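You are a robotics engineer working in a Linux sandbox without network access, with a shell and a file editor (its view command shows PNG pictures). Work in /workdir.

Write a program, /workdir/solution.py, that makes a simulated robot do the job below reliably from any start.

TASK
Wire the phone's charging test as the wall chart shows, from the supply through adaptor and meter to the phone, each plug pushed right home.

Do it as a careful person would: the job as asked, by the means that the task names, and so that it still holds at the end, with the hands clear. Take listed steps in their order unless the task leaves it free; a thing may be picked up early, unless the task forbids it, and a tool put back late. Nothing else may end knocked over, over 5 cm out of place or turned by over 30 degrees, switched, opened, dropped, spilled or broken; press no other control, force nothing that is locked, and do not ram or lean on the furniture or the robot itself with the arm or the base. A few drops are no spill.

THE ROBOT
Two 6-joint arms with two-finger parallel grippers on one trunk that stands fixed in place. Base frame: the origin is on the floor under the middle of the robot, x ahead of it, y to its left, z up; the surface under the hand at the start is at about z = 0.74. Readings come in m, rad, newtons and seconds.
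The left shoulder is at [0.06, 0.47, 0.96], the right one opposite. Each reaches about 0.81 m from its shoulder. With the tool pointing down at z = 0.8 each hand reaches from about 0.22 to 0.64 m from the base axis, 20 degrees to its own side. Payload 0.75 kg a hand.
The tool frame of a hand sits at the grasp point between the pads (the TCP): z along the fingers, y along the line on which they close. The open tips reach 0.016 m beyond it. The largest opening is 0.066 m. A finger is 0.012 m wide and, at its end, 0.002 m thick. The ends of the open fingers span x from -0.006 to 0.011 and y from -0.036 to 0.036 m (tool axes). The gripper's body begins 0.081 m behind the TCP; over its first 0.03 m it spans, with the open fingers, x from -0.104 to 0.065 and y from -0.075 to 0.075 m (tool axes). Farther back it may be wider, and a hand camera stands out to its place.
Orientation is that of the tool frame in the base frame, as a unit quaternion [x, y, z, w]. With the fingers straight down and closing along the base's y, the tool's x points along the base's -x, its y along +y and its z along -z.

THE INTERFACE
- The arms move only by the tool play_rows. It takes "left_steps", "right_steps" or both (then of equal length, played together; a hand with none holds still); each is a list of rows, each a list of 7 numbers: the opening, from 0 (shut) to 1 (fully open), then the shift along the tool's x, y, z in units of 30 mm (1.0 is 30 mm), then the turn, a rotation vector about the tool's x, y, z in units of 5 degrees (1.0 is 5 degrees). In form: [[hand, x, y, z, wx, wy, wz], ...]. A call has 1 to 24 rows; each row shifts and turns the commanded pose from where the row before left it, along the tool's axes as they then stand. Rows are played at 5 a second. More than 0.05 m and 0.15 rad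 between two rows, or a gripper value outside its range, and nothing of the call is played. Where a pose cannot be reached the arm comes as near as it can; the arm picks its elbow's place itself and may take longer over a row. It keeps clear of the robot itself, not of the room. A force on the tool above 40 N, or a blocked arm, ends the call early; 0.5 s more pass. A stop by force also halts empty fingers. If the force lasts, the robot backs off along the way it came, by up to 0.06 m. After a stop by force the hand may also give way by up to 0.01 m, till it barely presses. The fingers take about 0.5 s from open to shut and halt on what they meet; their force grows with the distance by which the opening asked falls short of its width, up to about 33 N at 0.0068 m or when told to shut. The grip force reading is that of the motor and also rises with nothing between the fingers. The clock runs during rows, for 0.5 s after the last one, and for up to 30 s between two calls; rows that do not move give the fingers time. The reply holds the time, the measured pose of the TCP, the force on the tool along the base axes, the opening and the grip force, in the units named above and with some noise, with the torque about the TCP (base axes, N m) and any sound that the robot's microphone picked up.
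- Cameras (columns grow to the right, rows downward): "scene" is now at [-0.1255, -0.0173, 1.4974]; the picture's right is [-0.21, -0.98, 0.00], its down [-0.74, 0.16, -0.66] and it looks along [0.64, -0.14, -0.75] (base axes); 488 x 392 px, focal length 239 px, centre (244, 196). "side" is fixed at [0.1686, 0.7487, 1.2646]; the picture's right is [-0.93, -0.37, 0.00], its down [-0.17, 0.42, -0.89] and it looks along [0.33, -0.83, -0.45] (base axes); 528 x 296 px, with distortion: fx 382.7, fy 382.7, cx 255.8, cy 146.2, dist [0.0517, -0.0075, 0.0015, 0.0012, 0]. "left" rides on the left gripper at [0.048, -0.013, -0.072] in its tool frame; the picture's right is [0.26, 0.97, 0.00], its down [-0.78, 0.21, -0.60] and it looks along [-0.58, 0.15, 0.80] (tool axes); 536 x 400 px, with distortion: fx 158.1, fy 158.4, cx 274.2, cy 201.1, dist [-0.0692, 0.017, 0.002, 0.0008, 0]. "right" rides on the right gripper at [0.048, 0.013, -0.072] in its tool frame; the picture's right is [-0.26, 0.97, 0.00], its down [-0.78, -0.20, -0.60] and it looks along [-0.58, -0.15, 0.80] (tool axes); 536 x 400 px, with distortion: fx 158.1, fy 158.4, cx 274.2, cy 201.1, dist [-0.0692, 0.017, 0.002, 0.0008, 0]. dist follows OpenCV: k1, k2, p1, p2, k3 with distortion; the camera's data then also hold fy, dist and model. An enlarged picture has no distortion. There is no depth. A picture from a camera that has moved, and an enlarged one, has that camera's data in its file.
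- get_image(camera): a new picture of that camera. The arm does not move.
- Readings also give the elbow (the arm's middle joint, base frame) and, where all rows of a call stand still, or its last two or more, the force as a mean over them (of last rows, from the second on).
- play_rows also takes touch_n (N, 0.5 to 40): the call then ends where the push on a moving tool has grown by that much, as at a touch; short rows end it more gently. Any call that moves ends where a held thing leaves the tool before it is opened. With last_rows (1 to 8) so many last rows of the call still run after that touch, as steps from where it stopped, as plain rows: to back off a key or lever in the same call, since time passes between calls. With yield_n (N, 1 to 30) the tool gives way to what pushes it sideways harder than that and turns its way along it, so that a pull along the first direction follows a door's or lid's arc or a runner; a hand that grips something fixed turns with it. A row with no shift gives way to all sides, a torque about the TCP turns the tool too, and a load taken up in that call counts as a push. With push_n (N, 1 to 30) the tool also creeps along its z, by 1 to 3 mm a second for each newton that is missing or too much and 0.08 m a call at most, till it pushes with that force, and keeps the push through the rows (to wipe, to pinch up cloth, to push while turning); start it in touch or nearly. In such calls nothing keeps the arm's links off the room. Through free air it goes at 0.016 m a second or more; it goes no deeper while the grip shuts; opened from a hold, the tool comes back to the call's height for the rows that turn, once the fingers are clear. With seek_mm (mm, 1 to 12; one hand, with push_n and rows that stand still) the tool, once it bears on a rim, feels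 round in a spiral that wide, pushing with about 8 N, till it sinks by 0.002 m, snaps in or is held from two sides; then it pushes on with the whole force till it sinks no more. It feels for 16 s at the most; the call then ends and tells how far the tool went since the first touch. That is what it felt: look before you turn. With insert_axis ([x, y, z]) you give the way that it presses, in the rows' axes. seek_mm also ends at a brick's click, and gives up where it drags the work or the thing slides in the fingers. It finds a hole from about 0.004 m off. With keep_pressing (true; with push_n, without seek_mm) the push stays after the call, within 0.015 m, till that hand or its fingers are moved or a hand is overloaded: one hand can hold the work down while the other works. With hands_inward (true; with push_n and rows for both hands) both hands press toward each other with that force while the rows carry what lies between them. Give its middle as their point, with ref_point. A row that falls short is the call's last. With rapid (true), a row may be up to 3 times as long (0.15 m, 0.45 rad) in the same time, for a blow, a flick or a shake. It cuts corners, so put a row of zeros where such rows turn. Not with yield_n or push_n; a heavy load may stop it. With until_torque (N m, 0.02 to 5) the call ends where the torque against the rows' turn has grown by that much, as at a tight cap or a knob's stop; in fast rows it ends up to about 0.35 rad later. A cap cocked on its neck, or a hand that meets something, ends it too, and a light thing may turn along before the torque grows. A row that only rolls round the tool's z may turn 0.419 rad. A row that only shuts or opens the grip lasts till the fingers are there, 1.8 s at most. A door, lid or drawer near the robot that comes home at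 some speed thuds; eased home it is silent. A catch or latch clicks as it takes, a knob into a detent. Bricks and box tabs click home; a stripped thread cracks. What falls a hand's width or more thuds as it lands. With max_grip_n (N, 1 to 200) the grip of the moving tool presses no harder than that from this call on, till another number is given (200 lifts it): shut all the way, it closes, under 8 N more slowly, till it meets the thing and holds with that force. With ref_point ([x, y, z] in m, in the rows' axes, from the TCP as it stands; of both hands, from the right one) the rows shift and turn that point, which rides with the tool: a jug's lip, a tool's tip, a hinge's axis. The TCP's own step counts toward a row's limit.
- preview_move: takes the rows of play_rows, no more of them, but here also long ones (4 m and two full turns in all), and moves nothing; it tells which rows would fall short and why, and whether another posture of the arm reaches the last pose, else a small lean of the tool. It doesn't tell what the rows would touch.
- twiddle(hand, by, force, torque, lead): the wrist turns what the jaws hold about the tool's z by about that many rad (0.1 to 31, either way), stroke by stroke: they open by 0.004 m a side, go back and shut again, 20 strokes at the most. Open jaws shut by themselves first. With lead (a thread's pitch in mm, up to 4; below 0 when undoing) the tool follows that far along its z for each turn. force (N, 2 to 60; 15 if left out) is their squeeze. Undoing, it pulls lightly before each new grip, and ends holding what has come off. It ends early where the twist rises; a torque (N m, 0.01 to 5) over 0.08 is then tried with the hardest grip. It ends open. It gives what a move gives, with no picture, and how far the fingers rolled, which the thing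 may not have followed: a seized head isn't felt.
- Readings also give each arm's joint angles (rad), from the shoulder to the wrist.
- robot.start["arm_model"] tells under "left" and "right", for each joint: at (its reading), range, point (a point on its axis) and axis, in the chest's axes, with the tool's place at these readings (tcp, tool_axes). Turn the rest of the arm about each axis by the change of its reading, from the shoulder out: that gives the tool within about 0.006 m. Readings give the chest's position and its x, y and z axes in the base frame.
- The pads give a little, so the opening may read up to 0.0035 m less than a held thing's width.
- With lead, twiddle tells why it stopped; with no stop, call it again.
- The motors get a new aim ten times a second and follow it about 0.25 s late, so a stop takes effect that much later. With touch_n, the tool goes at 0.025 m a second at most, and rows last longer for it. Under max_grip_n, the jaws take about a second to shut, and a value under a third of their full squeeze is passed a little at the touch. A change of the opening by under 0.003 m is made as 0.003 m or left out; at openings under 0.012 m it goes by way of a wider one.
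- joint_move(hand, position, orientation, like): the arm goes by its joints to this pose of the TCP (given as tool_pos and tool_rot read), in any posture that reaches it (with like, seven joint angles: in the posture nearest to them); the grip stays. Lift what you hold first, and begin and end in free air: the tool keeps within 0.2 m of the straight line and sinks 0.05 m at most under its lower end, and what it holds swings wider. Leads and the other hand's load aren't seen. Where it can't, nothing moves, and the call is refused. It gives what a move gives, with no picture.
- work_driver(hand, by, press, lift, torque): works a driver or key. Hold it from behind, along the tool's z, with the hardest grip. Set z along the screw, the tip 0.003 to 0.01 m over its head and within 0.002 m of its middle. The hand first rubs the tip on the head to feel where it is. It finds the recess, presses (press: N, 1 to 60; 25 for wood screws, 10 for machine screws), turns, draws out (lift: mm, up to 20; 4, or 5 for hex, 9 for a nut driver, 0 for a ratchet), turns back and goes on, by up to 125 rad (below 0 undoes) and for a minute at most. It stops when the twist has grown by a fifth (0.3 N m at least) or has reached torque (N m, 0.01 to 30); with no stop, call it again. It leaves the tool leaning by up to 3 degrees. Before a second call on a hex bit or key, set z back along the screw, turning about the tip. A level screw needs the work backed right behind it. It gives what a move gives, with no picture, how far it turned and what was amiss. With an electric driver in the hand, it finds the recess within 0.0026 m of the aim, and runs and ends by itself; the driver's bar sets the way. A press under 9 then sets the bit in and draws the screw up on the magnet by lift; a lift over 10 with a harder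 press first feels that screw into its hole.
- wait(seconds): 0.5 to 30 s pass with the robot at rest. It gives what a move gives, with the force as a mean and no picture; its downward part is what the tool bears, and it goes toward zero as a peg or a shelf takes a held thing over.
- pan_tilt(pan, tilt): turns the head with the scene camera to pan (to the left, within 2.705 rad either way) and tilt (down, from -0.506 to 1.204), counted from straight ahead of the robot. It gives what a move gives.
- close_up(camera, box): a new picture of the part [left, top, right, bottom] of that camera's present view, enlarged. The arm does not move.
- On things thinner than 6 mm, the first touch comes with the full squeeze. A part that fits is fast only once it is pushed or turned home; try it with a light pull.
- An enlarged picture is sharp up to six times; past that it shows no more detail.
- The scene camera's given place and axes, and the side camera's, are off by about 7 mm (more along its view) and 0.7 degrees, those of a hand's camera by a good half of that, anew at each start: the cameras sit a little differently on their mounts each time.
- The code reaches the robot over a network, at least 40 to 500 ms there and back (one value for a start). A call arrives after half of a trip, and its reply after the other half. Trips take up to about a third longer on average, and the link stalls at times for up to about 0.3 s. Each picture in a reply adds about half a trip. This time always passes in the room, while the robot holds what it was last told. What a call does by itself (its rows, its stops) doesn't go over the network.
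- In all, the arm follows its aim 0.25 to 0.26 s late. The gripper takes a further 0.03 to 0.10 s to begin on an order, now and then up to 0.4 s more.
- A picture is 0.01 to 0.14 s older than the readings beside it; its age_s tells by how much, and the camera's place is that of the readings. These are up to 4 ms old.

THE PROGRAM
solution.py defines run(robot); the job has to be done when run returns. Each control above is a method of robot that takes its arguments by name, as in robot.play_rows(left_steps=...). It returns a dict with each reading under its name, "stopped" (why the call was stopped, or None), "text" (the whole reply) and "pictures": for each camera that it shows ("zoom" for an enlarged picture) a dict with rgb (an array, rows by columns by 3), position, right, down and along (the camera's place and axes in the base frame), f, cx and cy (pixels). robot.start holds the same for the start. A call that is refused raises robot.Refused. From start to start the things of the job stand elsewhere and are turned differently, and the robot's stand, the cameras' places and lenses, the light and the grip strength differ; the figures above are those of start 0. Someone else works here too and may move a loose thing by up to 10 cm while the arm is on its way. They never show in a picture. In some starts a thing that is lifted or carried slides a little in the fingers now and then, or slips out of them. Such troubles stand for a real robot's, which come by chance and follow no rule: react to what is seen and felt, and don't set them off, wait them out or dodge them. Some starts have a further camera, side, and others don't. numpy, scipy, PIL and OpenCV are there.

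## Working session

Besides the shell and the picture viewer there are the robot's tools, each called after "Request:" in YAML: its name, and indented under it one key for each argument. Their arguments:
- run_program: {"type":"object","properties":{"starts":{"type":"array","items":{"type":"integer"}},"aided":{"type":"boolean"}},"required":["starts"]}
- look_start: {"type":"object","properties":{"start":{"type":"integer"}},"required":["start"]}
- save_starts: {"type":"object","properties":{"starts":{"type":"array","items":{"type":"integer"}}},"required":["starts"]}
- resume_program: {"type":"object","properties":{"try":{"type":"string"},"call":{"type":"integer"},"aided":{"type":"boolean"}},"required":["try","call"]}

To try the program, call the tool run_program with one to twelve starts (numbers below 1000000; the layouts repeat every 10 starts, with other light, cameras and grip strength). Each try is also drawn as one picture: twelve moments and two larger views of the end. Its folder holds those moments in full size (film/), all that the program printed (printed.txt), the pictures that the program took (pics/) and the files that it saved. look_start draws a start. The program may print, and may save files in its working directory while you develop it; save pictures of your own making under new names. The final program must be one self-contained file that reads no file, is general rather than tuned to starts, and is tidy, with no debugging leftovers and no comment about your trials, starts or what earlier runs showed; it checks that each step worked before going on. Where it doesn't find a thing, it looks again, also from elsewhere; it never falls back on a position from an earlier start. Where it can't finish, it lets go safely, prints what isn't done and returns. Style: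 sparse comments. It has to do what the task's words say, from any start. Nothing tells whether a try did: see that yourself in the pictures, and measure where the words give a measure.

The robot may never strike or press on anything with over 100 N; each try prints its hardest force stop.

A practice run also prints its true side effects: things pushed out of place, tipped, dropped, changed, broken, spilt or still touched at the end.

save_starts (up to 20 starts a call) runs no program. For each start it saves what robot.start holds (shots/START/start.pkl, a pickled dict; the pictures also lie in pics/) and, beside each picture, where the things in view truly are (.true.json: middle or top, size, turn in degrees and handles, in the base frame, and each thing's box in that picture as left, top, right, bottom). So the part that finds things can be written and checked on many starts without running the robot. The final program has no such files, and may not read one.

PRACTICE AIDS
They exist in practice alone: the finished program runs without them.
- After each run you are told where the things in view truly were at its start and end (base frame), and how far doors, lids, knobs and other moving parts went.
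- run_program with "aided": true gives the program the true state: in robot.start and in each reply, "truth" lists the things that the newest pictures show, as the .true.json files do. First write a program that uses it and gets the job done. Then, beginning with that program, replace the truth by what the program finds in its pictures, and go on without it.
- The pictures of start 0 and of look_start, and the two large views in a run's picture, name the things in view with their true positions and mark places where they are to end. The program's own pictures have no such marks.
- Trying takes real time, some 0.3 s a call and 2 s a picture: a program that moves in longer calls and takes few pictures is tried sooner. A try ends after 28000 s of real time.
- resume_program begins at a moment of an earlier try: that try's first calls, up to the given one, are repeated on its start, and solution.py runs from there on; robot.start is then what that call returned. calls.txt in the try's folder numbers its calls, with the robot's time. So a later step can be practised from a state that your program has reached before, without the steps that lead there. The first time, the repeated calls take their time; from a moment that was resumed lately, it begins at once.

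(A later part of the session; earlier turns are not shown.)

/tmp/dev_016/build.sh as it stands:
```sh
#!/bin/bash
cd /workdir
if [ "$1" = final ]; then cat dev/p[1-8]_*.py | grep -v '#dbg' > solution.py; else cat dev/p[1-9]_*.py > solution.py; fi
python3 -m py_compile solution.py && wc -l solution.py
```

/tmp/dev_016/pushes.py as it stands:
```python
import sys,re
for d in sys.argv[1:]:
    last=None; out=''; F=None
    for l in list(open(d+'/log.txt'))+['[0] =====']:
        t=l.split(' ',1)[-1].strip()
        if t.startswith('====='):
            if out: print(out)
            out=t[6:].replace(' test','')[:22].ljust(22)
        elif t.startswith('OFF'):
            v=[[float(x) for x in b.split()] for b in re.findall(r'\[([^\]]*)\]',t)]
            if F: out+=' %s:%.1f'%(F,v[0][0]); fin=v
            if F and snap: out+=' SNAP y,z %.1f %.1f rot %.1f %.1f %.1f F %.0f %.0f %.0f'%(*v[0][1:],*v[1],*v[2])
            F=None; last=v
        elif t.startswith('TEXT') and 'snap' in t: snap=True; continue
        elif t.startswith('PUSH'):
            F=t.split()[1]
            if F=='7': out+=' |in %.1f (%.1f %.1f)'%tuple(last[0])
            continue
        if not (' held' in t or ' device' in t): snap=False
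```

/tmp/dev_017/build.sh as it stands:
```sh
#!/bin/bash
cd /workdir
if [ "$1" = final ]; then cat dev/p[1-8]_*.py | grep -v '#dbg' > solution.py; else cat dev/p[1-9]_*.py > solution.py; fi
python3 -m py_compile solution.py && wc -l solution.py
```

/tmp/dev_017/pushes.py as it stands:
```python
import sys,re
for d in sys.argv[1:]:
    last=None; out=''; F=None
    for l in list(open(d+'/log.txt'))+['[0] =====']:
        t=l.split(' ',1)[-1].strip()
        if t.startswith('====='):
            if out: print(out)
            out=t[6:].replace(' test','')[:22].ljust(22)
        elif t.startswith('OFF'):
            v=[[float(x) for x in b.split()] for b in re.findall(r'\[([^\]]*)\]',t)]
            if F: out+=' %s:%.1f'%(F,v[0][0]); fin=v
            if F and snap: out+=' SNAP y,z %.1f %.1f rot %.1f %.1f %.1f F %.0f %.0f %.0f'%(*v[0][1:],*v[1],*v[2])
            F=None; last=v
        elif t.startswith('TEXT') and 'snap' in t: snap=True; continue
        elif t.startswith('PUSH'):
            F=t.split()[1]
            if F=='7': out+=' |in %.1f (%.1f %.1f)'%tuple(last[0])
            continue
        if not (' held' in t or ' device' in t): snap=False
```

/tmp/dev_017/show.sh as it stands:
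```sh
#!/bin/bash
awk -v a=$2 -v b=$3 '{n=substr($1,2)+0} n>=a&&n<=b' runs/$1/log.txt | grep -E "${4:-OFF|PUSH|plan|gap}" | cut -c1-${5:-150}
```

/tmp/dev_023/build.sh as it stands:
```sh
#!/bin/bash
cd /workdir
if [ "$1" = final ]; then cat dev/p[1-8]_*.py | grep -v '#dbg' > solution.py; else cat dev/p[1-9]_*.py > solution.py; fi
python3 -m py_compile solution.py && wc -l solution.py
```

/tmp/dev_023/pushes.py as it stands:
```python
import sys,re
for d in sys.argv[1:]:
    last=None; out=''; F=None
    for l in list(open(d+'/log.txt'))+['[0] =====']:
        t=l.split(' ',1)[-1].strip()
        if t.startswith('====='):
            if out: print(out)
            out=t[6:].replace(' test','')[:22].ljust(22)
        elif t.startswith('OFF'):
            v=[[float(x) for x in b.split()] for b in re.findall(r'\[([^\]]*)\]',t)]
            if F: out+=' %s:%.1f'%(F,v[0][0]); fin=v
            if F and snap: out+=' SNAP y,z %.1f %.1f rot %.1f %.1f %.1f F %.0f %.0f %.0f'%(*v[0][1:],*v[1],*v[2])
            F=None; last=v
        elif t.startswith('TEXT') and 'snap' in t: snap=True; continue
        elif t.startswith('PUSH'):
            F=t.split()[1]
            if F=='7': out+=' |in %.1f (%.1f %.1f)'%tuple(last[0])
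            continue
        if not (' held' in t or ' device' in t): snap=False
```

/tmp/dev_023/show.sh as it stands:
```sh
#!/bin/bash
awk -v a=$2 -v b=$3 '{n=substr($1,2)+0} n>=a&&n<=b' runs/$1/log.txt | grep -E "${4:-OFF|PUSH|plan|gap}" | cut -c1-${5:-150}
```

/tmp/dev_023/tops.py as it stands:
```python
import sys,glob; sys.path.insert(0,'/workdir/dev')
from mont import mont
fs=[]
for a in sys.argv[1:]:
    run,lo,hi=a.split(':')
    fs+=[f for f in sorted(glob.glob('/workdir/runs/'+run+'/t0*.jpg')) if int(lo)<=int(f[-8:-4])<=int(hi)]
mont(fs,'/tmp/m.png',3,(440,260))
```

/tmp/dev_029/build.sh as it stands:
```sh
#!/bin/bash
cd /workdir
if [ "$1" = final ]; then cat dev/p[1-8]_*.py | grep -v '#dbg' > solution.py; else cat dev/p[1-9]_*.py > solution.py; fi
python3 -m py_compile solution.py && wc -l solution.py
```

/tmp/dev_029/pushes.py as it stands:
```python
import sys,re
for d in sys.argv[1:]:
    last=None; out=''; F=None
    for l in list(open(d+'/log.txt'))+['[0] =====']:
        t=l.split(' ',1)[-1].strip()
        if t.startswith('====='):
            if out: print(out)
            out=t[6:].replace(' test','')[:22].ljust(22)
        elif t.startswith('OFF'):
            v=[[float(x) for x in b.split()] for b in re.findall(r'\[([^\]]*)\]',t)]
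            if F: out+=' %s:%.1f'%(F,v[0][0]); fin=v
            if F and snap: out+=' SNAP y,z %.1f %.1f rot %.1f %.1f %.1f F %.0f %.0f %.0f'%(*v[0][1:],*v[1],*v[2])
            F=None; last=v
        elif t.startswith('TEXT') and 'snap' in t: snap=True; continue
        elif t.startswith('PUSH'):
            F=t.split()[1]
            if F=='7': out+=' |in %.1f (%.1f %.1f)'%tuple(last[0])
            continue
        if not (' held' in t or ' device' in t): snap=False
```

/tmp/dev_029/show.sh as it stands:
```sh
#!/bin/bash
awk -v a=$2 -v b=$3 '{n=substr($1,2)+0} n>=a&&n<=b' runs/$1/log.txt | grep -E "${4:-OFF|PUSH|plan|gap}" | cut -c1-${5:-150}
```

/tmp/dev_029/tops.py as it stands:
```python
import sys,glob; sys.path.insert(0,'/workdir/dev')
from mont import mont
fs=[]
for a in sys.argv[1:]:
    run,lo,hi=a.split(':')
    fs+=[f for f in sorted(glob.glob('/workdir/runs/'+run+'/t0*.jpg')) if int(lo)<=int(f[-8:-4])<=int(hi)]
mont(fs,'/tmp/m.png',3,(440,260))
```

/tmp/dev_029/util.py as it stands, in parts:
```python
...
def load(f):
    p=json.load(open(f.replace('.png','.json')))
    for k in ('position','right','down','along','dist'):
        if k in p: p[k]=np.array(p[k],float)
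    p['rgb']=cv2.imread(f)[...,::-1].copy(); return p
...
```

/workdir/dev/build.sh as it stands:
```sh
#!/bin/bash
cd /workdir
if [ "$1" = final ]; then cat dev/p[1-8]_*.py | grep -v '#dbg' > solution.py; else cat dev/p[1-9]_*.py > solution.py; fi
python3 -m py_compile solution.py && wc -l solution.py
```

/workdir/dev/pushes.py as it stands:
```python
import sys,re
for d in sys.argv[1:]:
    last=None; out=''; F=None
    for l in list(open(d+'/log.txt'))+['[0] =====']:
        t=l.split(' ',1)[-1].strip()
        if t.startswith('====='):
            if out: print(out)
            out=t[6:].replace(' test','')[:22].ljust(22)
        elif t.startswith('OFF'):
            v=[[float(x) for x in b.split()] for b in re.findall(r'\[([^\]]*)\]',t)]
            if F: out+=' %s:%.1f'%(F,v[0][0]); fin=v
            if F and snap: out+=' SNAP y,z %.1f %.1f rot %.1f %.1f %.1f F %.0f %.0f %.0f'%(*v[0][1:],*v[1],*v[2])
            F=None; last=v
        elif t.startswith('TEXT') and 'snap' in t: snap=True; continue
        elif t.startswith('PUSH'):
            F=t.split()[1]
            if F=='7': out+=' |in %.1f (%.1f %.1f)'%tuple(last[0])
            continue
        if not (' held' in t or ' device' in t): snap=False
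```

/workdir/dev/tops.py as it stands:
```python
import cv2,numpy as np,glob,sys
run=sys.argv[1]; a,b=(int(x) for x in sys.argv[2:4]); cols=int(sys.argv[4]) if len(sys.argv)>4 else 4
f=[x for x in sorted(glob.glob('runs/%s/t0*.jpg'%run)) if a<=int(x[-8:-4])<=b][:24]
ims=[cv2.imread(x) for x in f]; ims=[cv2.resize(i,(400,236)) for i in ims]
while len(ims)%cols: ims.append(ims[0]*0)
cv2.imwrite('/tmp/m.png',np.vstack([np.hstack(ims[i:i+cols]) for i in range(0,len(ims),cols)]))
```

View /tmp/m.png

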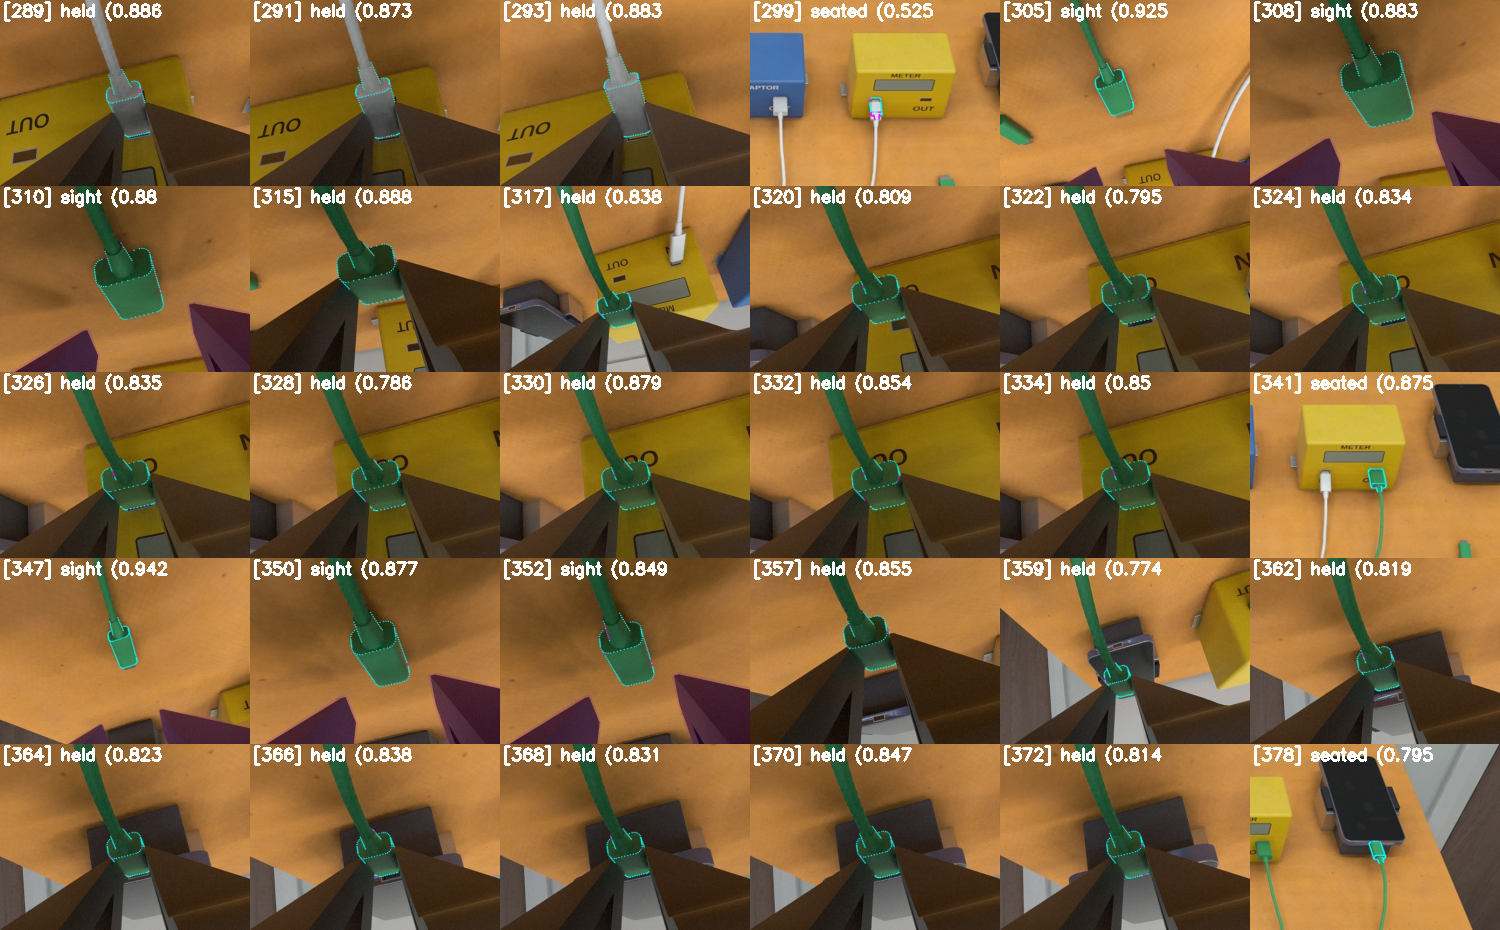

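```bash
cd /workdir; python3 - <<'E'
import pickle,numpy as np
np.set_printoptions(precision=2,suppress=True,linewidth=200)
M=pickle.load(open('runs/034_start50/moves.pkl','rb'))
for k in M:
    if 403<=k['n']<=440: print(k['n'],k['side'][0],k['q'],k['tool_pos'].round(3),k['wrist_force'],'%.4f'%k['opening'],(k['aim']-k['q']))
E
```

```text
403 r [ 0.96  0.71  1.86 -1.75  0.68  2.41] [ 0.45 -0.12  0.78] [-10.9  -3.9  -0.2] 0.0115 [-0.03 -0.02 -0.02 -0.01 -0.   -0.01]
405 r [ 0.98  0.7   1.89 -1.76  0.7   2.47] [ 0.44 -0.13  0.78] [ 7.   6.2 -0.2] 0.0113 [ 0.02 -0.03  0.01 -0.01  0.    0.01]
406 r [ 1.17  0.69  1.69 -0.96  0.72  1.84] [ 0.35 -0.06  0.78] [ 0.1 -0.8  0.8] 0.0113 [ 0.   -0.03 -0.01 -0.    0.   -0.  ]
407 r [ 1.16  0.73  1.68 -1.01  0.7   1.89] [ 0.36 -0.06  0.76] [-5.  -7.7 10.8] 0.0113 [-0.01  0.   -0.01  0.   -0.01 -0.  ]
408 r [ 1.16  0.73  1.68 -1.02  0.7   1.89] [ 0.36 -0.06  0.76] [0.7 3.9 2.4] 0.0113 [-0.   -0.02  0.    0.   -0.   -0.  ]
409 r [ 1.16  0.73  1.68 -1.02  0.7   1.9 ] [ 0.36 -0.06  0.76] [1.4 3.7 1.1] 0.0234 [-0.   -0.02 -0.    0.   -0.   -0.01]
410 r [ 1.19  0.65  1.72 -0.97  0.74  1.86] [ 0.34 -0.06  0.79] [ 3.9  8.5 -7.5] 0.0234 [ 0.   -0.04  0.   -0.   -0.   -0.  ]
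411 r [ 0.09 -0.83  2.32 -0.97  0.75  1.86] [ 0.34 -0.56  1.17] [-3.4  1.8 -4.7] 0.0234 [-0.01  0.01 -0.02 -0.   -0.01 -0.  ]
412 r [-0.39 -0.5   1.92 -0.98  0.74  1.87] [ 0.35 -0.71  1.25] [-5.2  1.6 -6.2] 0.0234 [-0.01 -0.   -0.02  0.   -0.   -0.01]
416 r [-0.4  -0.49  1.91 -1.22  0.77  2.08] [ 0.34 -0.73  1.27] [-1.3 -0.5  0.9] 0.0234 [ 0.   -0.   -0.01 -0.01  0.    0.  ]
417 r [ 1.29  0.02  2.14 -1.23  0.78  2.08] [ 0.3  -0.11  0.97] [-1.6 -7.3  0.3] 0.0284 [-0.   -0.   -0.02 -0.01 -0.   -0.01]
418 r [ 1.25  0.61  1.81 -1.24  0.77  2.08] [ 0.34 -0.06  0.81] [-3.3 -7.7  4. ] 0.0284 [-0.    0.   -0.02  0.    0.   -0.01]
420 r [ 1.34  0.87  1.57 -1.29  1.15  1.94] [ 0.34 -0.05  0.79] [-1.4 -8.2  4.5] 0.0284 [ 0.02  0.06 -0.08 -0.02  0.1  -0.04]
421 r [ 1.34  0.87  1.57 -1.29  1.15  1.94] [ 0.34 -0.05  0.79] [-1.3 -9.2  4.9] 0.0284 [ 0.01  0.14 -0.13 -0.07  0.15 -0.04]
423 r [ 1.34  0.87  1.57 -1.32  1.14  1.91] [ 0.34 -0.04  0.79] [-0.8 -7.6  4.7] 0.0284 [ 0.01  0.18 -0.15 -0.08  0.15 -0.03]
425 r [ 1.33  0.87  1.58 -1.35  1.13  1.93] [ 0.34 -0.04  0.78] [-1.1 -8.9  5.1] 0.0284 [-0.    0.2  -0.15 -0.09  0.16 -0.01]
426 r [ 1.33  0.79  1.62 -1.34  1.05  1.9 ] [ 0.34 -0.03  0.81] [ 1.9 10.9 -8.2] 0.0284 [ 0.01  0.17 -0.12 -0.08  0.16 -0.  ]
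427 r [ 1.33  0.79  1.62 -1.34  1.05  1.9 ] [ 0.34 -0.03  0.81] [ 2.3 10.9 -7. ] 0.0000 [ 0.01  0.17 -0.13 -0.08  0.16 -0.  ]
428 r [ 1.33  0.79  1.62 -1.34  1.05  1.9 ] [ 0.34 -0.03  0.81] [ 1.3  9.7 -7.5] 0.0120 [ 0.01  0.17 -0.13 -0.08  0.16 -0.  ]
429 r [ 1.36  0.62  1.7  -1.29  1.01  1.83] [ 0.32 -0.03  0.86] [ 2.4 11.3 -7.9] 0.0120 [ 0.04  0.18 -0.12 -0.08  0.16  0.01]
430 r [-0.19 -0.83  2.34 -0.39  0.38  0.98] [ 0.36 -0.56  1.17] [-3.   0.7 -4.9] 0.0120 [ 0.86 -0.21  0.08 -0.98  0.71  0.81]
431 r [-0.48 -0.07  1.64 -1.23  0.99  1.69] [ 0.38 -0.82  1.21] [-7.6  3.6 -3.9] 0.0120 [ 0.1  -0.32  0.17 -0.14  0.1   0.11]
435 r [-0.49 -0.07  1.64 -1.22  0.99  1.69] [ 0.38 -0.82  1.21] [-3.   3.  -2.1] 0.0239 [ 0.1  -0.33  0.18 -0.14  0.1   0.11]
436 r [-0.5  -0.09  1.65 -1.15  0.98  1.54] [ 0.38 -0.81  1.2 ] [ 2.1 -1.8 -3.1] 0.0239 [ 0.11 -0.34  0.17 -0.15  0.1   0.12]
440 r [-0.49 -0.09  1.65 -1.15  0.98  1.54] [ 0.38 -0.81  1.2 ] [ 0.  -0.9 -3.7] 0.0360 [ 0.11 -0.34  0.17 -0.15  0.1   0.11]
```

```bash
cd /workdir; python3 /tmp/pushes.py 'runs/02[6-9]*' 'runs/03[14]*' >/dev/null; python3 - <<'E'
import pickle,numpy as np
R=pickle.load(open('/tmp/pushes.pkl','rb'))
print(len(R))
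def g(r,v):
    L={'test':27,'wide':20,'rrow':18}[r['kind'][-4:]]
    return v[0][1]-np.radians(v[1][2])*L, v[0][2]+np.radians(v[1][1])*L
for r in R:
    s=r['seq']
    if (not r['home'] and max(v[0][0] for n,v in s)>3.2) or len(s)>5:
        print(r['run'][:3]+r['run'][-2:],r['n'],r['kind'][-4:],r['side'][0],'H' if r['home'] else '-',' '.join('%d:%.1f(%.0f,%.0f)%.0f'%(n,v[0][0],v[1][1],v[1][2],np.linalg.norm(v[2])) for n,v in s))
for kind in ('test','wide','rrow'):
  for side in 'lr':
    a=np.array([g(r,v) for r in R if r['kind'][-4:]==kind and r['side'][0]==side for n,v in r['seq'][1:-1] if v[0][0]>2])
    if len(a): print(kind,side,len(a),a.mean(0).round(2),a.std(0).round(2))
E
cat > solution.py <<'E'
def run(robot):
    print(robot.start["text"]); print({k: v for k, v in robot.start.items() if k not in ("text", "pictures", "arm_model") and not k.startswith(("left", "right"))})
E
```

```text
388
02824 [43] test l H 0:2.5(0,-0)8 8:6.2(-0,-0)13 11:10.4(-0,-0)12 14:12.0(-0,-0)22 17:12.9(-0,-0)27 20:17.0(-0,-0)22
02832 [122] test l H 0:3.4(-0,-0)9 8:5.1(-0,-0)13 11:8.8(0,-0)12 14:10.7(-0,-0)13 17:12.7(-0,-0)20 20:16.6(1,-1)19
02933 [110] test l - 0:16.0(-7,-1)4 8:16.9(-4,-0)24
02935 [121] test l H 0:2.9(-0,0)9 8:5.2(-0,-0)11 11:9.7(-0,-1)12 14:11.1(0,-1)20 17:12.6(0,-1)26 20:15.7(0,-0)23
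02935 [289] wide r - 0:3.1(-2,-1)11 8:3.0(-5,1)12 11:3.0(-6,1)17 14:2.1(-0,1)25 17:1.9(0,1)27 20:1.6(1,0)24
02937 [123] test l - 0:2.9(-0,0)9 8:6.2(-0,-0)16 11:9.5(-0,0)19 14:10.7(-0,0)27 17:11.3(-0,0)29 20:11.9(-0,0)38
02940 [243] rrow r - 0:1.4(0,0)13 8:1.5(-0,1)22 11:1.4(-1,1)24 14:1.5(-1,1)26 17:1.7(-1,1)27 20:1.6(3,1)28
02941 [162] test r - 0:1.6(-0,0)16 8:1.4(-0,0)27 11:1.4(0,0)31 14:1.4(-0,1)25 17:1.4(-0,1)38 20:1.1(-0,0)1
02941 [183] test r - 0:3.0(-0,1)20 8:5.0(3,0)18 11:6.8(5,-0)12 14:9.6(2,-0)13 17:10.1(3,-0)22 20:10.1(-3,0)19
02942 [125] test l H 0:2.7(-1,-0)8 8:4.1(0,-1)14 11:6.1(0,-0)14 14:10.2(1,-1)14 17:12.9(0,-0)22 20:17.0(0,-0)20
02942 [290] wide r - 0:3.5(4,1)22 8:5.3(-12,0)13 11:7.7(-1,-0)35 14:7.3(0,-0)26
02943 [121] test l H 0:3.5(-0,-0)8 8:7.5(-0,-0)12 11:10.7(-3,0)15 14:12.9(-4,-0)22 17:13.6(-4,-1)30 20:17.6(-2,-1)25
02943 [323] wide r - 0:1.8(1,0)15 8:1.6(-1,0)19 11:1.6(-2,1)23 14:1.5(-2,1)25 17:1.6(-2,1)32 20:1.7(-2,2)34
03143 [43] test l H 0:2.5(-0,-0)10 8:5.5(-1,-1)12 11:7.3(-0,-1)16 14:10.7(1,-1)20 17:12.9(0,0)19 20:17.3(0,-1)19
03147 [43] test l H 0:4.2(-0,0)9 8:7.9(0,0)11 11:10.5(0,-0)17 14:11.8(0,0)22 17:13.1(0,0)27 20:16.9(-0,0)25
03147 [128] test l H 0:3.4(0,-0)10 8:7.8(-0,-0)11 11:9.7(-0,-0)19 14:10.9(-0,-0)26 17:13.9(-1,-0)25 20:16.0(-2,-0)32
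03151 [181] test l - 0:4.2(-0,0)5 8:8.7(0,-0)14 11:10.6(-0,0)26 14:10.9(-0,-0)28 17:11.6(-0,-0)31 20:12.1(-0,-1)34
03153 [265] wide l - 0:2.6(-0,-0)17 8:4.0(-1,-1)16 11:2.7(-1,-0)26
03163 [41] test l H 0:3.3(-0,1)10 8:4.4(-0,0)25 11:6.0(-0,-0)9 14:10.5(0,-0)18 17:13.0(-0,-0)23 20:17.0(-0,-0)23
03450 [285] rrow r - 0:1.9(-1,-0)11 8:2.6(-6,-0)22 11:3.5(-8,1)22 14:3.5(-8,1)30 17:3.8(-8,1)38
03454 [43] test l H 0:2.5(-1,0)12 8:6.0(0,-0)12 11:9.9(0,0)12 14:12.9(0,-0)19 17:13.6(-0,-0)24 20:17.7(0,-0)19
03454 [192] test l H 0:3.3(0,-0)8 8:5.4(1,-1)12 11:9.1(1,-0)9 14:11.7(0,0)14 17:12.6(0,0)26 20:16.7(-1,-0)20
03454 [347] wide l - 0:1.4(-1,0)18 8:3.4(-2,0)25 11:4.8(-2,-0)27 14:4.8(-4,-0)35
03462 [245] wide l - 0:1.4(-2,0)9 8:3.8(-1,-0)23 11:5.1(-3,0)21 14:5.9(-5,-1)29 17:5.4(-6,-1)34
03464 [171] test l - 0:2.1(-2,-0)9 8:5.7(-0,-0)13 11:9.4(-0,-1)18 14:10.8(-0,-0)26 17:11.5(-0,0)35
03470 [349] rrow r H 0:1.8(3,-0)12 8:1.9(-2,-1)17 11:2.7(-6,1)17 14:2.8(-14,1)17 17:3.0(-7,2)33 20:6.8(-3,-0)40
test l 452 [ 0.28 -0.04] [0.29 0.4 ]
test r 15 [0.1  0.39] [0.39 0.7 ]
wide l 59 [-0.24  0.26] [0.26 0.55]
wide r 100 [ 0.15 -0.04] [0.59 1.04]
rrow l 11 [-0.28  0.16] [0.25 0.21]
rrow r 103 [ 0.38 -0.36] [0.31 0.88]
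```

Request:
resume_program:
  try: "034_start50"
  call: 420

```text
start 50: the program ran to its end; ended at 644 s after 0 calls; force stops 0; side effects: none; picture: runs/035_start50/film.png
truly, at the start (base frame, m): black lead middle [0.261, 0.118, 0.744]; black test plug middle [0.349, 0.214, 0.745], turned -56.0 degrees; black test plug middle [0.375, 0.131, 0.745], turned -60.0 degrees; red lead middle [0.298, 0.027, 0.744]; red test plug middle [0.423, 0.025, 0.745], turned -107.0 degrees; red test plug middle [0.391, -0.05, 0.745], turned -112.0 degrees; white lead middle [0.33, -0.081, 0.742]; white wide plug middle [0.448, -0.077, 0.744], turned -108.0 degrees; white narrow plug middle [0.423, -0.153, 0.744], turned -108.0 degrees; green lead middle [0.263, -0.268, 0.742]; green wide plug middle [0.367, -0.212, 0.744], turned -82.0 degrees; green narrow plug middle [0.378, -0.292, 0.744], turned -82.0 degrees; purple lens cloth middle [0.493, 0.44, 0.754], its own corners [[0.519, 0.474, 0.741], [0.48, 0.554, 0.741], [0.355, 0.45, 0.757], [0.472, 0.389, 0.741]], 44% lying open
truly, at the end (base frame, m): black lead middle [0.361, 0.162, 0.763]; black test plug middle [0.469, 0.243, 0.782], turned -90.0 degrees; black test plug middle [0.469, 0.08, 0.782], turned -90.0 degrees; red lead middle [0.361, 0.119, 0.762]; red test plug middle [0.469, 0.193, 0.782], turned -90.0 degrees; red test plug middle [0.469, 0.033, 0.782], turned -90.0 degrees; white lead middle [0.326, -0.006, 0.755]; white wide plug middle [0.468, -0.023, 0.782], turned -90.0 degrees; white narrow plug middle [0.37, -0.07, 0.749], turned -92.0 degrees; green lead middle [0.361, -0.262, 0.761]; green wide plug middle [0.468, -0.197, 0.782], turned -90.0 degrees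; green narrow plug middle [0.467, -0.332, 0.782], turned -90.0 degrees
clock: 643.6
left_tool_pos: [0.3377, 0.7044, 1.2122]
left_tool_rot: [-0.592, 0.61, 0.147, 0.505]
left_wrist_force: [1.1, 0.2, 0.2]
left_wrist_torque: [-0.01, -0.01, -0.01]
left_opening: 0.0218
left_gripper_force: 0.0
left_joint angles: [-0.396, -0.497, 0.0, 1.904, -0.777, 0.894, 1.368]
left_elbow: [-0.024, 0.435, 1.2522]
right_tool_pos: [0.3388, -0.046, 0.7858]
right_tool_rot: [-0.117, 0.851, -0.142, 0.492]
right_wrist_force: [-1.4, -9.3, 4.8]
right_wrist_torque: [0.12, 0.26, 0.06]
right_opening: 0.0284
right_gripper_force: 0.0
right_joint angles: [1.342, 0.866, 0.0, 1.569, -1.29, 1.148, 1.936]
right_elbow: [0.121, -0.2101, 1.1093]
right joints allow a turn about the tool's z of: [1.047, -4.887]
chest position: [-0.0001, -0.0, 0.9598]
chest axes: [[1.0, 0.0, 0.0], [0.0, 1.0, 0.0], [0.0, 0.0, 1.0]]
head pan, tilt: [0.0, 0.801]
{'stopped': None, 'clock': 643.6, 'chest position': [-0.0001, -0.0, 0.9598], 'chest axes': [[1.0, 0.0, 0.0], [0.0, 1.0, 0.0], [0.0, 0.0, 1.0]], 'head pan, tilt': [0.0, 0.801]}
```

```bash
cd /workdir; dev/build.sh; python3 - <<'E'
import pickle,numpy as np,glob
np.set_printoptions(precision=2,suppress=True,linewidth=200)
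allq=[]
for run in sorted(glob.glob('runs/02[3-9]*')+glob.glob('runs/03[134]*')):
    try: M=pickle.load(open(run+'/moves.pkl','rb'))
    except Exception: continue
    bad={}
    for i,m in enumerate(M):
        r=np.abs(m['aim']-m['q']); s=m['side']
        if m['expected'] is None and not m['stopped'] and m['tool_pos'][2]>1: bad[s]=False
        if m['stopped']: bad[s]=True
        if m['expected'] is not None and not bad.get(s):
            if r.max()>0.06:
                bad[s]=True; print(run[5:],m['n'],s[0],m['q'],m['tool_pos'],m['aim']-m['q'],m['wrist_force'].round(0))
            elif m['tool_pos'][2]<0.85: allq.append(m['q'])
allq=np.array(allq); print(len(allq)); print(allq[np.argsort(-allq[:,0])[:40:4]])
E
```

```text
1799 solution.py
023_start26 173 l [ 0.7   0.43  2.33  0.93 -0.54 -0.36] [0.43 0.27 0.79] [-0.07 -0.   -0.03  0.   -0.01 -0.02] [-30.   5.  12.]
029_start33 249 l [ 0.99  0.85  1.21 -0.37  0.88 -1.84] [0.42 0.02 0.78] [ 0.08 -0.   -0.03  0.01  0.   -0.01] [-2. 20.  3.]
029_start43 194 l [ 1.1   0.96  1.08 -0.78  1.01  1.71] [0.43 0.   0.79] [ 0.08 -0.01 -0.02  0.01 -0.02  0.01] [-2. 24.  3.]
034_start50 420 r [ 1.34  0.87  1.57 -1.29  1.15  1.94] [ 0.34 -0.05  0.79] [ 0.02  0.06 -0.08 -0.02  0.1  -0.04] [-1. -8.  4.]
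5957
[[ 1.31  0.79  1.28 -0.75  1.31  2.01]
 [ 1.27  0.89  1.32 -0.8   1.23  2.23]
 [ 1.26  0.87  1.3  -0.8   1.21  2.15]
 [ 1.26  0.87  1.3  -0.69  1.26  2.25]
 [ 1.25  0.97  1.01 -0.82  1.19  1.76]
 [ 1.25  0.92  1.31 -0.77  1.28  2.3 ]
 [ 1.25  0.98  0.98 -0.79  1.2   1.75]
 [ 1.25  0.71  1.63 -0.98  0.85  1.99]
 [ 1.24  0.98  0.99 -0.79  1.19  1.73]
 [ 1.24  0.57  1.67 -0.86  0.98  1.92]]
```

```bash
cd /workdir; dev/show.sh 034_start55 56 76 'plan|clear|SETB' 220;  dev/show.sh 034_start55 198 300 'plan|spot|gap' 220; python3 dev/tops.py 034_start55 50 520
```

```text
[58] plan left 45/0 0.823 [0.83 0.62 2.09 -0.64 -0.43 0.40] [0.81 0.73 1.58 1.96 -0.56 -1.34]
[65] clear green 0
[65] clear red 24.8
[69] SETBACK the red cord is in the way
[72] plan left shift-red-cord 0.595 [-1.00 0.00 0.00] 0 [0.88 0.76 1.46 0.05 0.91 0.45] [0.79 0.71 1.56 0.06 0.87 0.36] [0.388 0.084 0.742] -24 [0.406 0.125 0.742] -24
[74] SETBACK joint_move is refused: it found no way there; nothing moved
[200] #108 spot (0.802 125) (1.14 1.13) 0.863 [0.468 -0.143 0.742] 27.6
[200] #109 spot (0.861 130) (1.14 1.13) 0.861 [0.433 -0.072 0.744] 30.5
[200] plan right shift-white-wide 0.464 [-0.91 0.00 0.42] 0 [0.88 0.70 1.65 -0.37 0.40 0.66] [0.89 0.73 1.59 -0.59 0.63 1.35] [0.433 -0.072 0.744] 30.5 [0.451 -0.110 0.744] -0.685
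[210] gap 15.8 [0.200 0.100 0.700]
[222] #113 spot (0.921 132) (1.14 1.13) 0.921 [0.456 -0.107 0.744] 9.01
[222] #114 spot (0.786 124) (1.14 1.13) 0.901 [0.469 -0.143 0.742] 26.6
[222] plan right shift-white-wide 0.402 [-0.91 0.00 0.42] 0 [0.86 0.71 1.62 -0.56 0.54 1.15] [0.89 0.64 1.77 -0.68 0.55 1.45] [0.456 -0.107 0.744] 9.01 [0.429 -0.139 0.744] -0.685
[232] gap 15.8 [-1.00 -1.80 -0.50]
[245] #118 spot (0.776 125) (1.13 1.09) 0.877 [0.469 -0.143 0.742] 28.2
[245] #119 spot (0.86 130) (1.13 1.09) 0.86 [0.405 -0.137 0.744] 175
[245] plan right shift-white-wide 0.745 [-0.98 0.00 0.17] 0 [0.70 0.82 1.34 0.14 1.11 -2.42] [0.67 0.70 1.56 -0.16 0.74 0.79] [0.405 -0.137 0.744] 175 [0.472 -0.179 0.744] -0.685
[254] gap 15.8 [-6.1 -4.8 0.3]
[268] #123 spot (0.825 123) (0.956 0.934) 0.825 [0.472 -0.140 0.744] 54.3
[268] #124 spot (0.541 131) (0.956 0.934) 0.569 [0.473 -0.173 0.745] 9.05
[268] plan right shift-white-wide 0.547 [-0.91 0.00 0.42] 0 [0.61 0.66 1.74 0.40 0.36 -0.68] [0.87 0.63 1.79 -0.69 0.53 1.45] [0.472 -0.140 0.744] 54.3 [0.432 -0.149 0.744] -0.685
[280] gap 15.8 [4.2 3.2 0.4]
[294] #129 spot (0.789 124) (1.08 0.975) 0.877 [0.476 -0.145 0.743] 52.3
[294] #130 spot (0.802 131) (1.08 0.975) 0.802 [0.405 -0.188 0.744] -177
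[294] plan right shift-white-wide 0.762 [-0.98 0.00 0.17] 0 [0.63 0.74 1.50 0.11 1.05 -2.62] [0.65 0.72 1.54 -0.15 0.75 0.76] [0.405 -0.188 0.744] -177 [0.484 -0.184 0.744] -0.685
```

View /tmp/m.png

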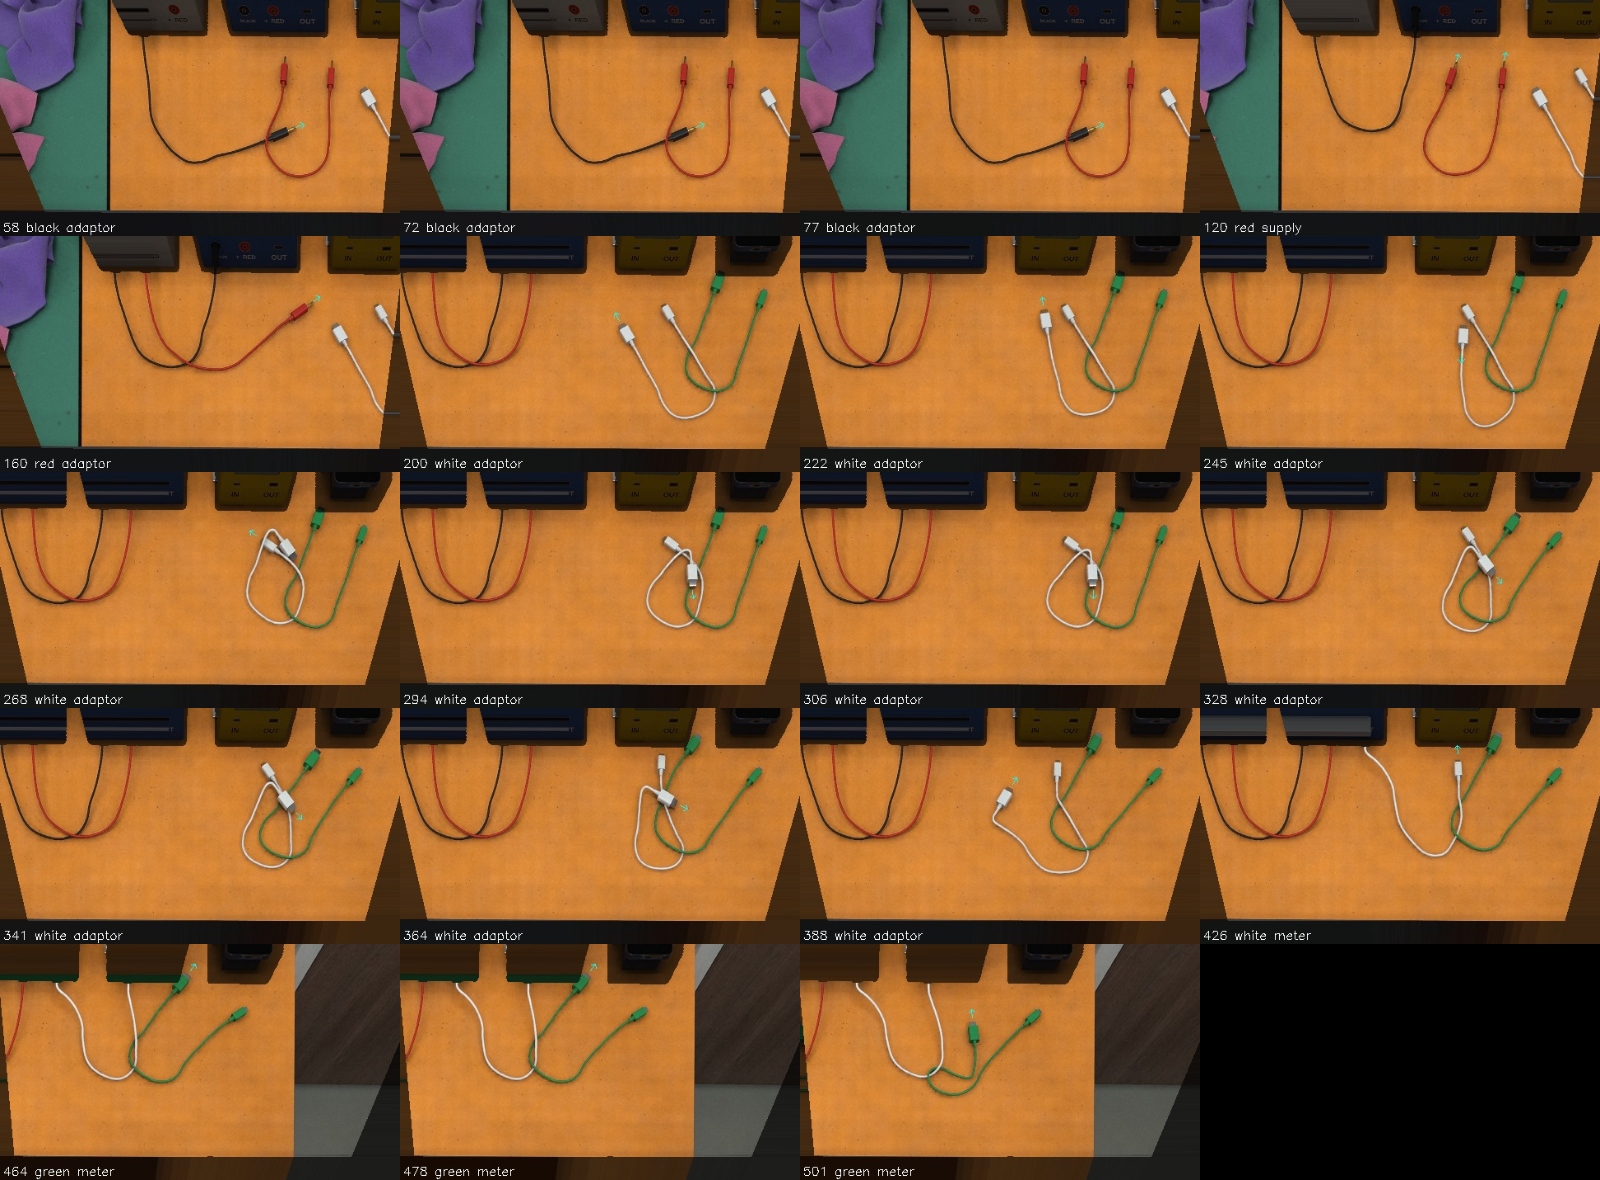

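```bash
cd /workdir; wc -l dev/p*.py; cat dev/build.sh; cat /tmp/ed.py; cat dev/p1_geom.py
```

```text
   121 dev/p1_geom.py
   183 dev/p2_fit.py
   300 dev/p3_model.py
   246 dev/p4_arm.py
   130 dev/p5_see.py
   319 dev/p6_hand.py
   424 dev/p7_job.py
    76 dev/p9_dbg.py
    63 dev/pba.py
    20 dev/ph.py
    33 dev/phba.py
    29 dev/phba2.py
    19 dev/pushes.py
  1963 total
#!/bin/bash
cd /workdir
if [ "$1" = final ]; then cat dev/p[1-8]_*.py | grep -v '#dbg' > solution.py; else cat dev/p[1-9]_*.py > solution.py; fi
python3 -m py_compile solution.py && wc -l solution.py
def sub(f,a,b):
    f='/workdir/dev/'+f; s=open(f).read(); assert s.count(a)==1,(f,s.count(a),a); open(f,'w').write(s.replace(a,b))
"""Wires the charging test: supply -> adaptor -> meter -> phone."""
import copy
import re
from collections import namedtuple
from functools import partial
from itertools import product

import cv2
import numpy as np
from scipy.linalg import block_diag
from scipy.spatial import ConvexHull
from scipy.spatial.transform import Rotation

MM = 0.001
DEG = np.pi / 180
X, Y, Z = np.eye(3)


# ---------------------------------------------------------------- poses

def rot(vector):
    return Rotation.from_rotvec(vector).as_matrix()


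def rotvec(matrix):
    return Rotation.from_matrix(matrix[:3, :3]).as_rotvec()


def pose(place=(0, 0, 0), axes=np.eye(3)):
    T = np.eye(4)
    T[:3, :3], T[:3, 3] = axes, place
    return T


def inv(T):
    return pose(-T[:3, :3].T @ T[:3, 3], T[:3, :3].T)


def carry(T, points):
    return np.asarray(points) @ T[:3, :3].T + T[:3, 3]


def nudge(step):
    return pose(step[:3], rot(step[3:]))


def rolled(angle):
    return pose(axes=rot(angle * X))


def step_of(T):
    return np.r_[T[:3, 3], rotvec(T)]


def unit(v):
    return v / np.maximum(np.linalg.norm(v, axis=-1, keepdims=True), 1e-12)


def plane(xs, ys, z):
    return np.stack(np.meshgrid(xs, ys, [z], indexing="ij"), -1)[:, :, 0]


def spread(mm, deg, frame=np.eye(4)):
    """Square root of the covariance of a pose that may shift along and turn about the axes of frame."""
    R, p = frame[:3, :3], frame[:3, 3]
    adjoint = np.block([[R, np.cross(p, R.T).T], [np.zeros((3, 3)), R]])
    return adjoint * np.r_[np.ones(3) * mm * MM, np.ones(3) * deg * DEG]


# ---------------------------------------------------------------- pictures

def tone(rgb):
    return np.log(np.asarray(rgb, np.float32) + 12)


class View:
    def __init__(self, picture):
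        self.rgb = np.ascontiguousarray(picture["rgb"])
        self.size = np.array(self.rgb.shape[1::-1])
        self.f = np.array([picture["f"], picture.get("fy", picture["f"])])
        self.centre = np.array([picture["cx"], picture["cy"]]) - 0.5
        self.dist = np.array(picture.get("dist", np.zeros(5)), float)
        axes = np.array([picture[k] for k in ("right", "down", "along")]).T
        self.pose = pose(picture["position"], Rotation.from_matrix(axes).as_matrix())
        self.tone = tone(cv2.GaussianBlur(self.rgb.astype(np.float32), (0, 0), 0.7))
        self.hidden, self.likeness = np.zeros(self.rgb.shape[:2], np.uint8), None

    def pixels(self, points):
        """Points in the camera's frame -> pixels."""
        points = np.asarray(points)
        xy = np.clip(points[..., :2] / np.maximum(points[..., 2:], 1e-3), -8, 8)
        if self.dist.any():
            k1, k2, p1, p2, k3 = self.dist
            x, y = xy[..., 0], xy[..., 1]
            r2 = x * x + y * y
            k = 1 + r2 * (k1 + r2 * (k2 + r2 * k3))
            xy = np.stack([x * k + 2 * p1 * x * y + p2 * (r2 + 2 * x * x),
                           y * k + p1 * (r2 + 2 * y * y) + 2 * p2 * x * y], -1)
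        return xy * self.f + self.centre

    def sees(self, uv, margin=3):
        inside = np.all((uv >= margin) & (uv <= self.size - 1 - margin), axis=-1)
        at = np.clip(np.round(uv).astype(int), 0, self.size - 1)
        return inside & (self.hidden[at[..., 1], at[..., 0]] == 0)

    def covered_by(self, points, margin=0.0):
        """The pixels of a convex body, given by its corners in the camera's frame."""
        hull = cv2.convexHull(np.round(self.pixels(points)).astype(np.int32))
        mask = cv2.fillConvexPoly(np.zeros_like(self.hidden), hull, 1)
        return cv2.polylines(mask, [hull], True, 1, max(1, int(2 * margin * self.f[0])))

    def hide(self, points, margin):
        self.hidden |= self.covered_by(points, margin)


def sample(image, uv):
    flat = np.asarray(uv, np.float32).reshape(-1, 2)
    rows = -(-len(flat) // 1024)
    grid = np.resize(flat, (rows, 1024, 2))
    out = cv2.remap(image, grid, None, cv2.INTER_LINEAR, borderMode=cv2.BORDER_REPLICATE)
    return out.reshape(rows * 1024, -1)[:len(flat)].reshape(np.shape(uv)[:-1] + image.shape[2:])
```

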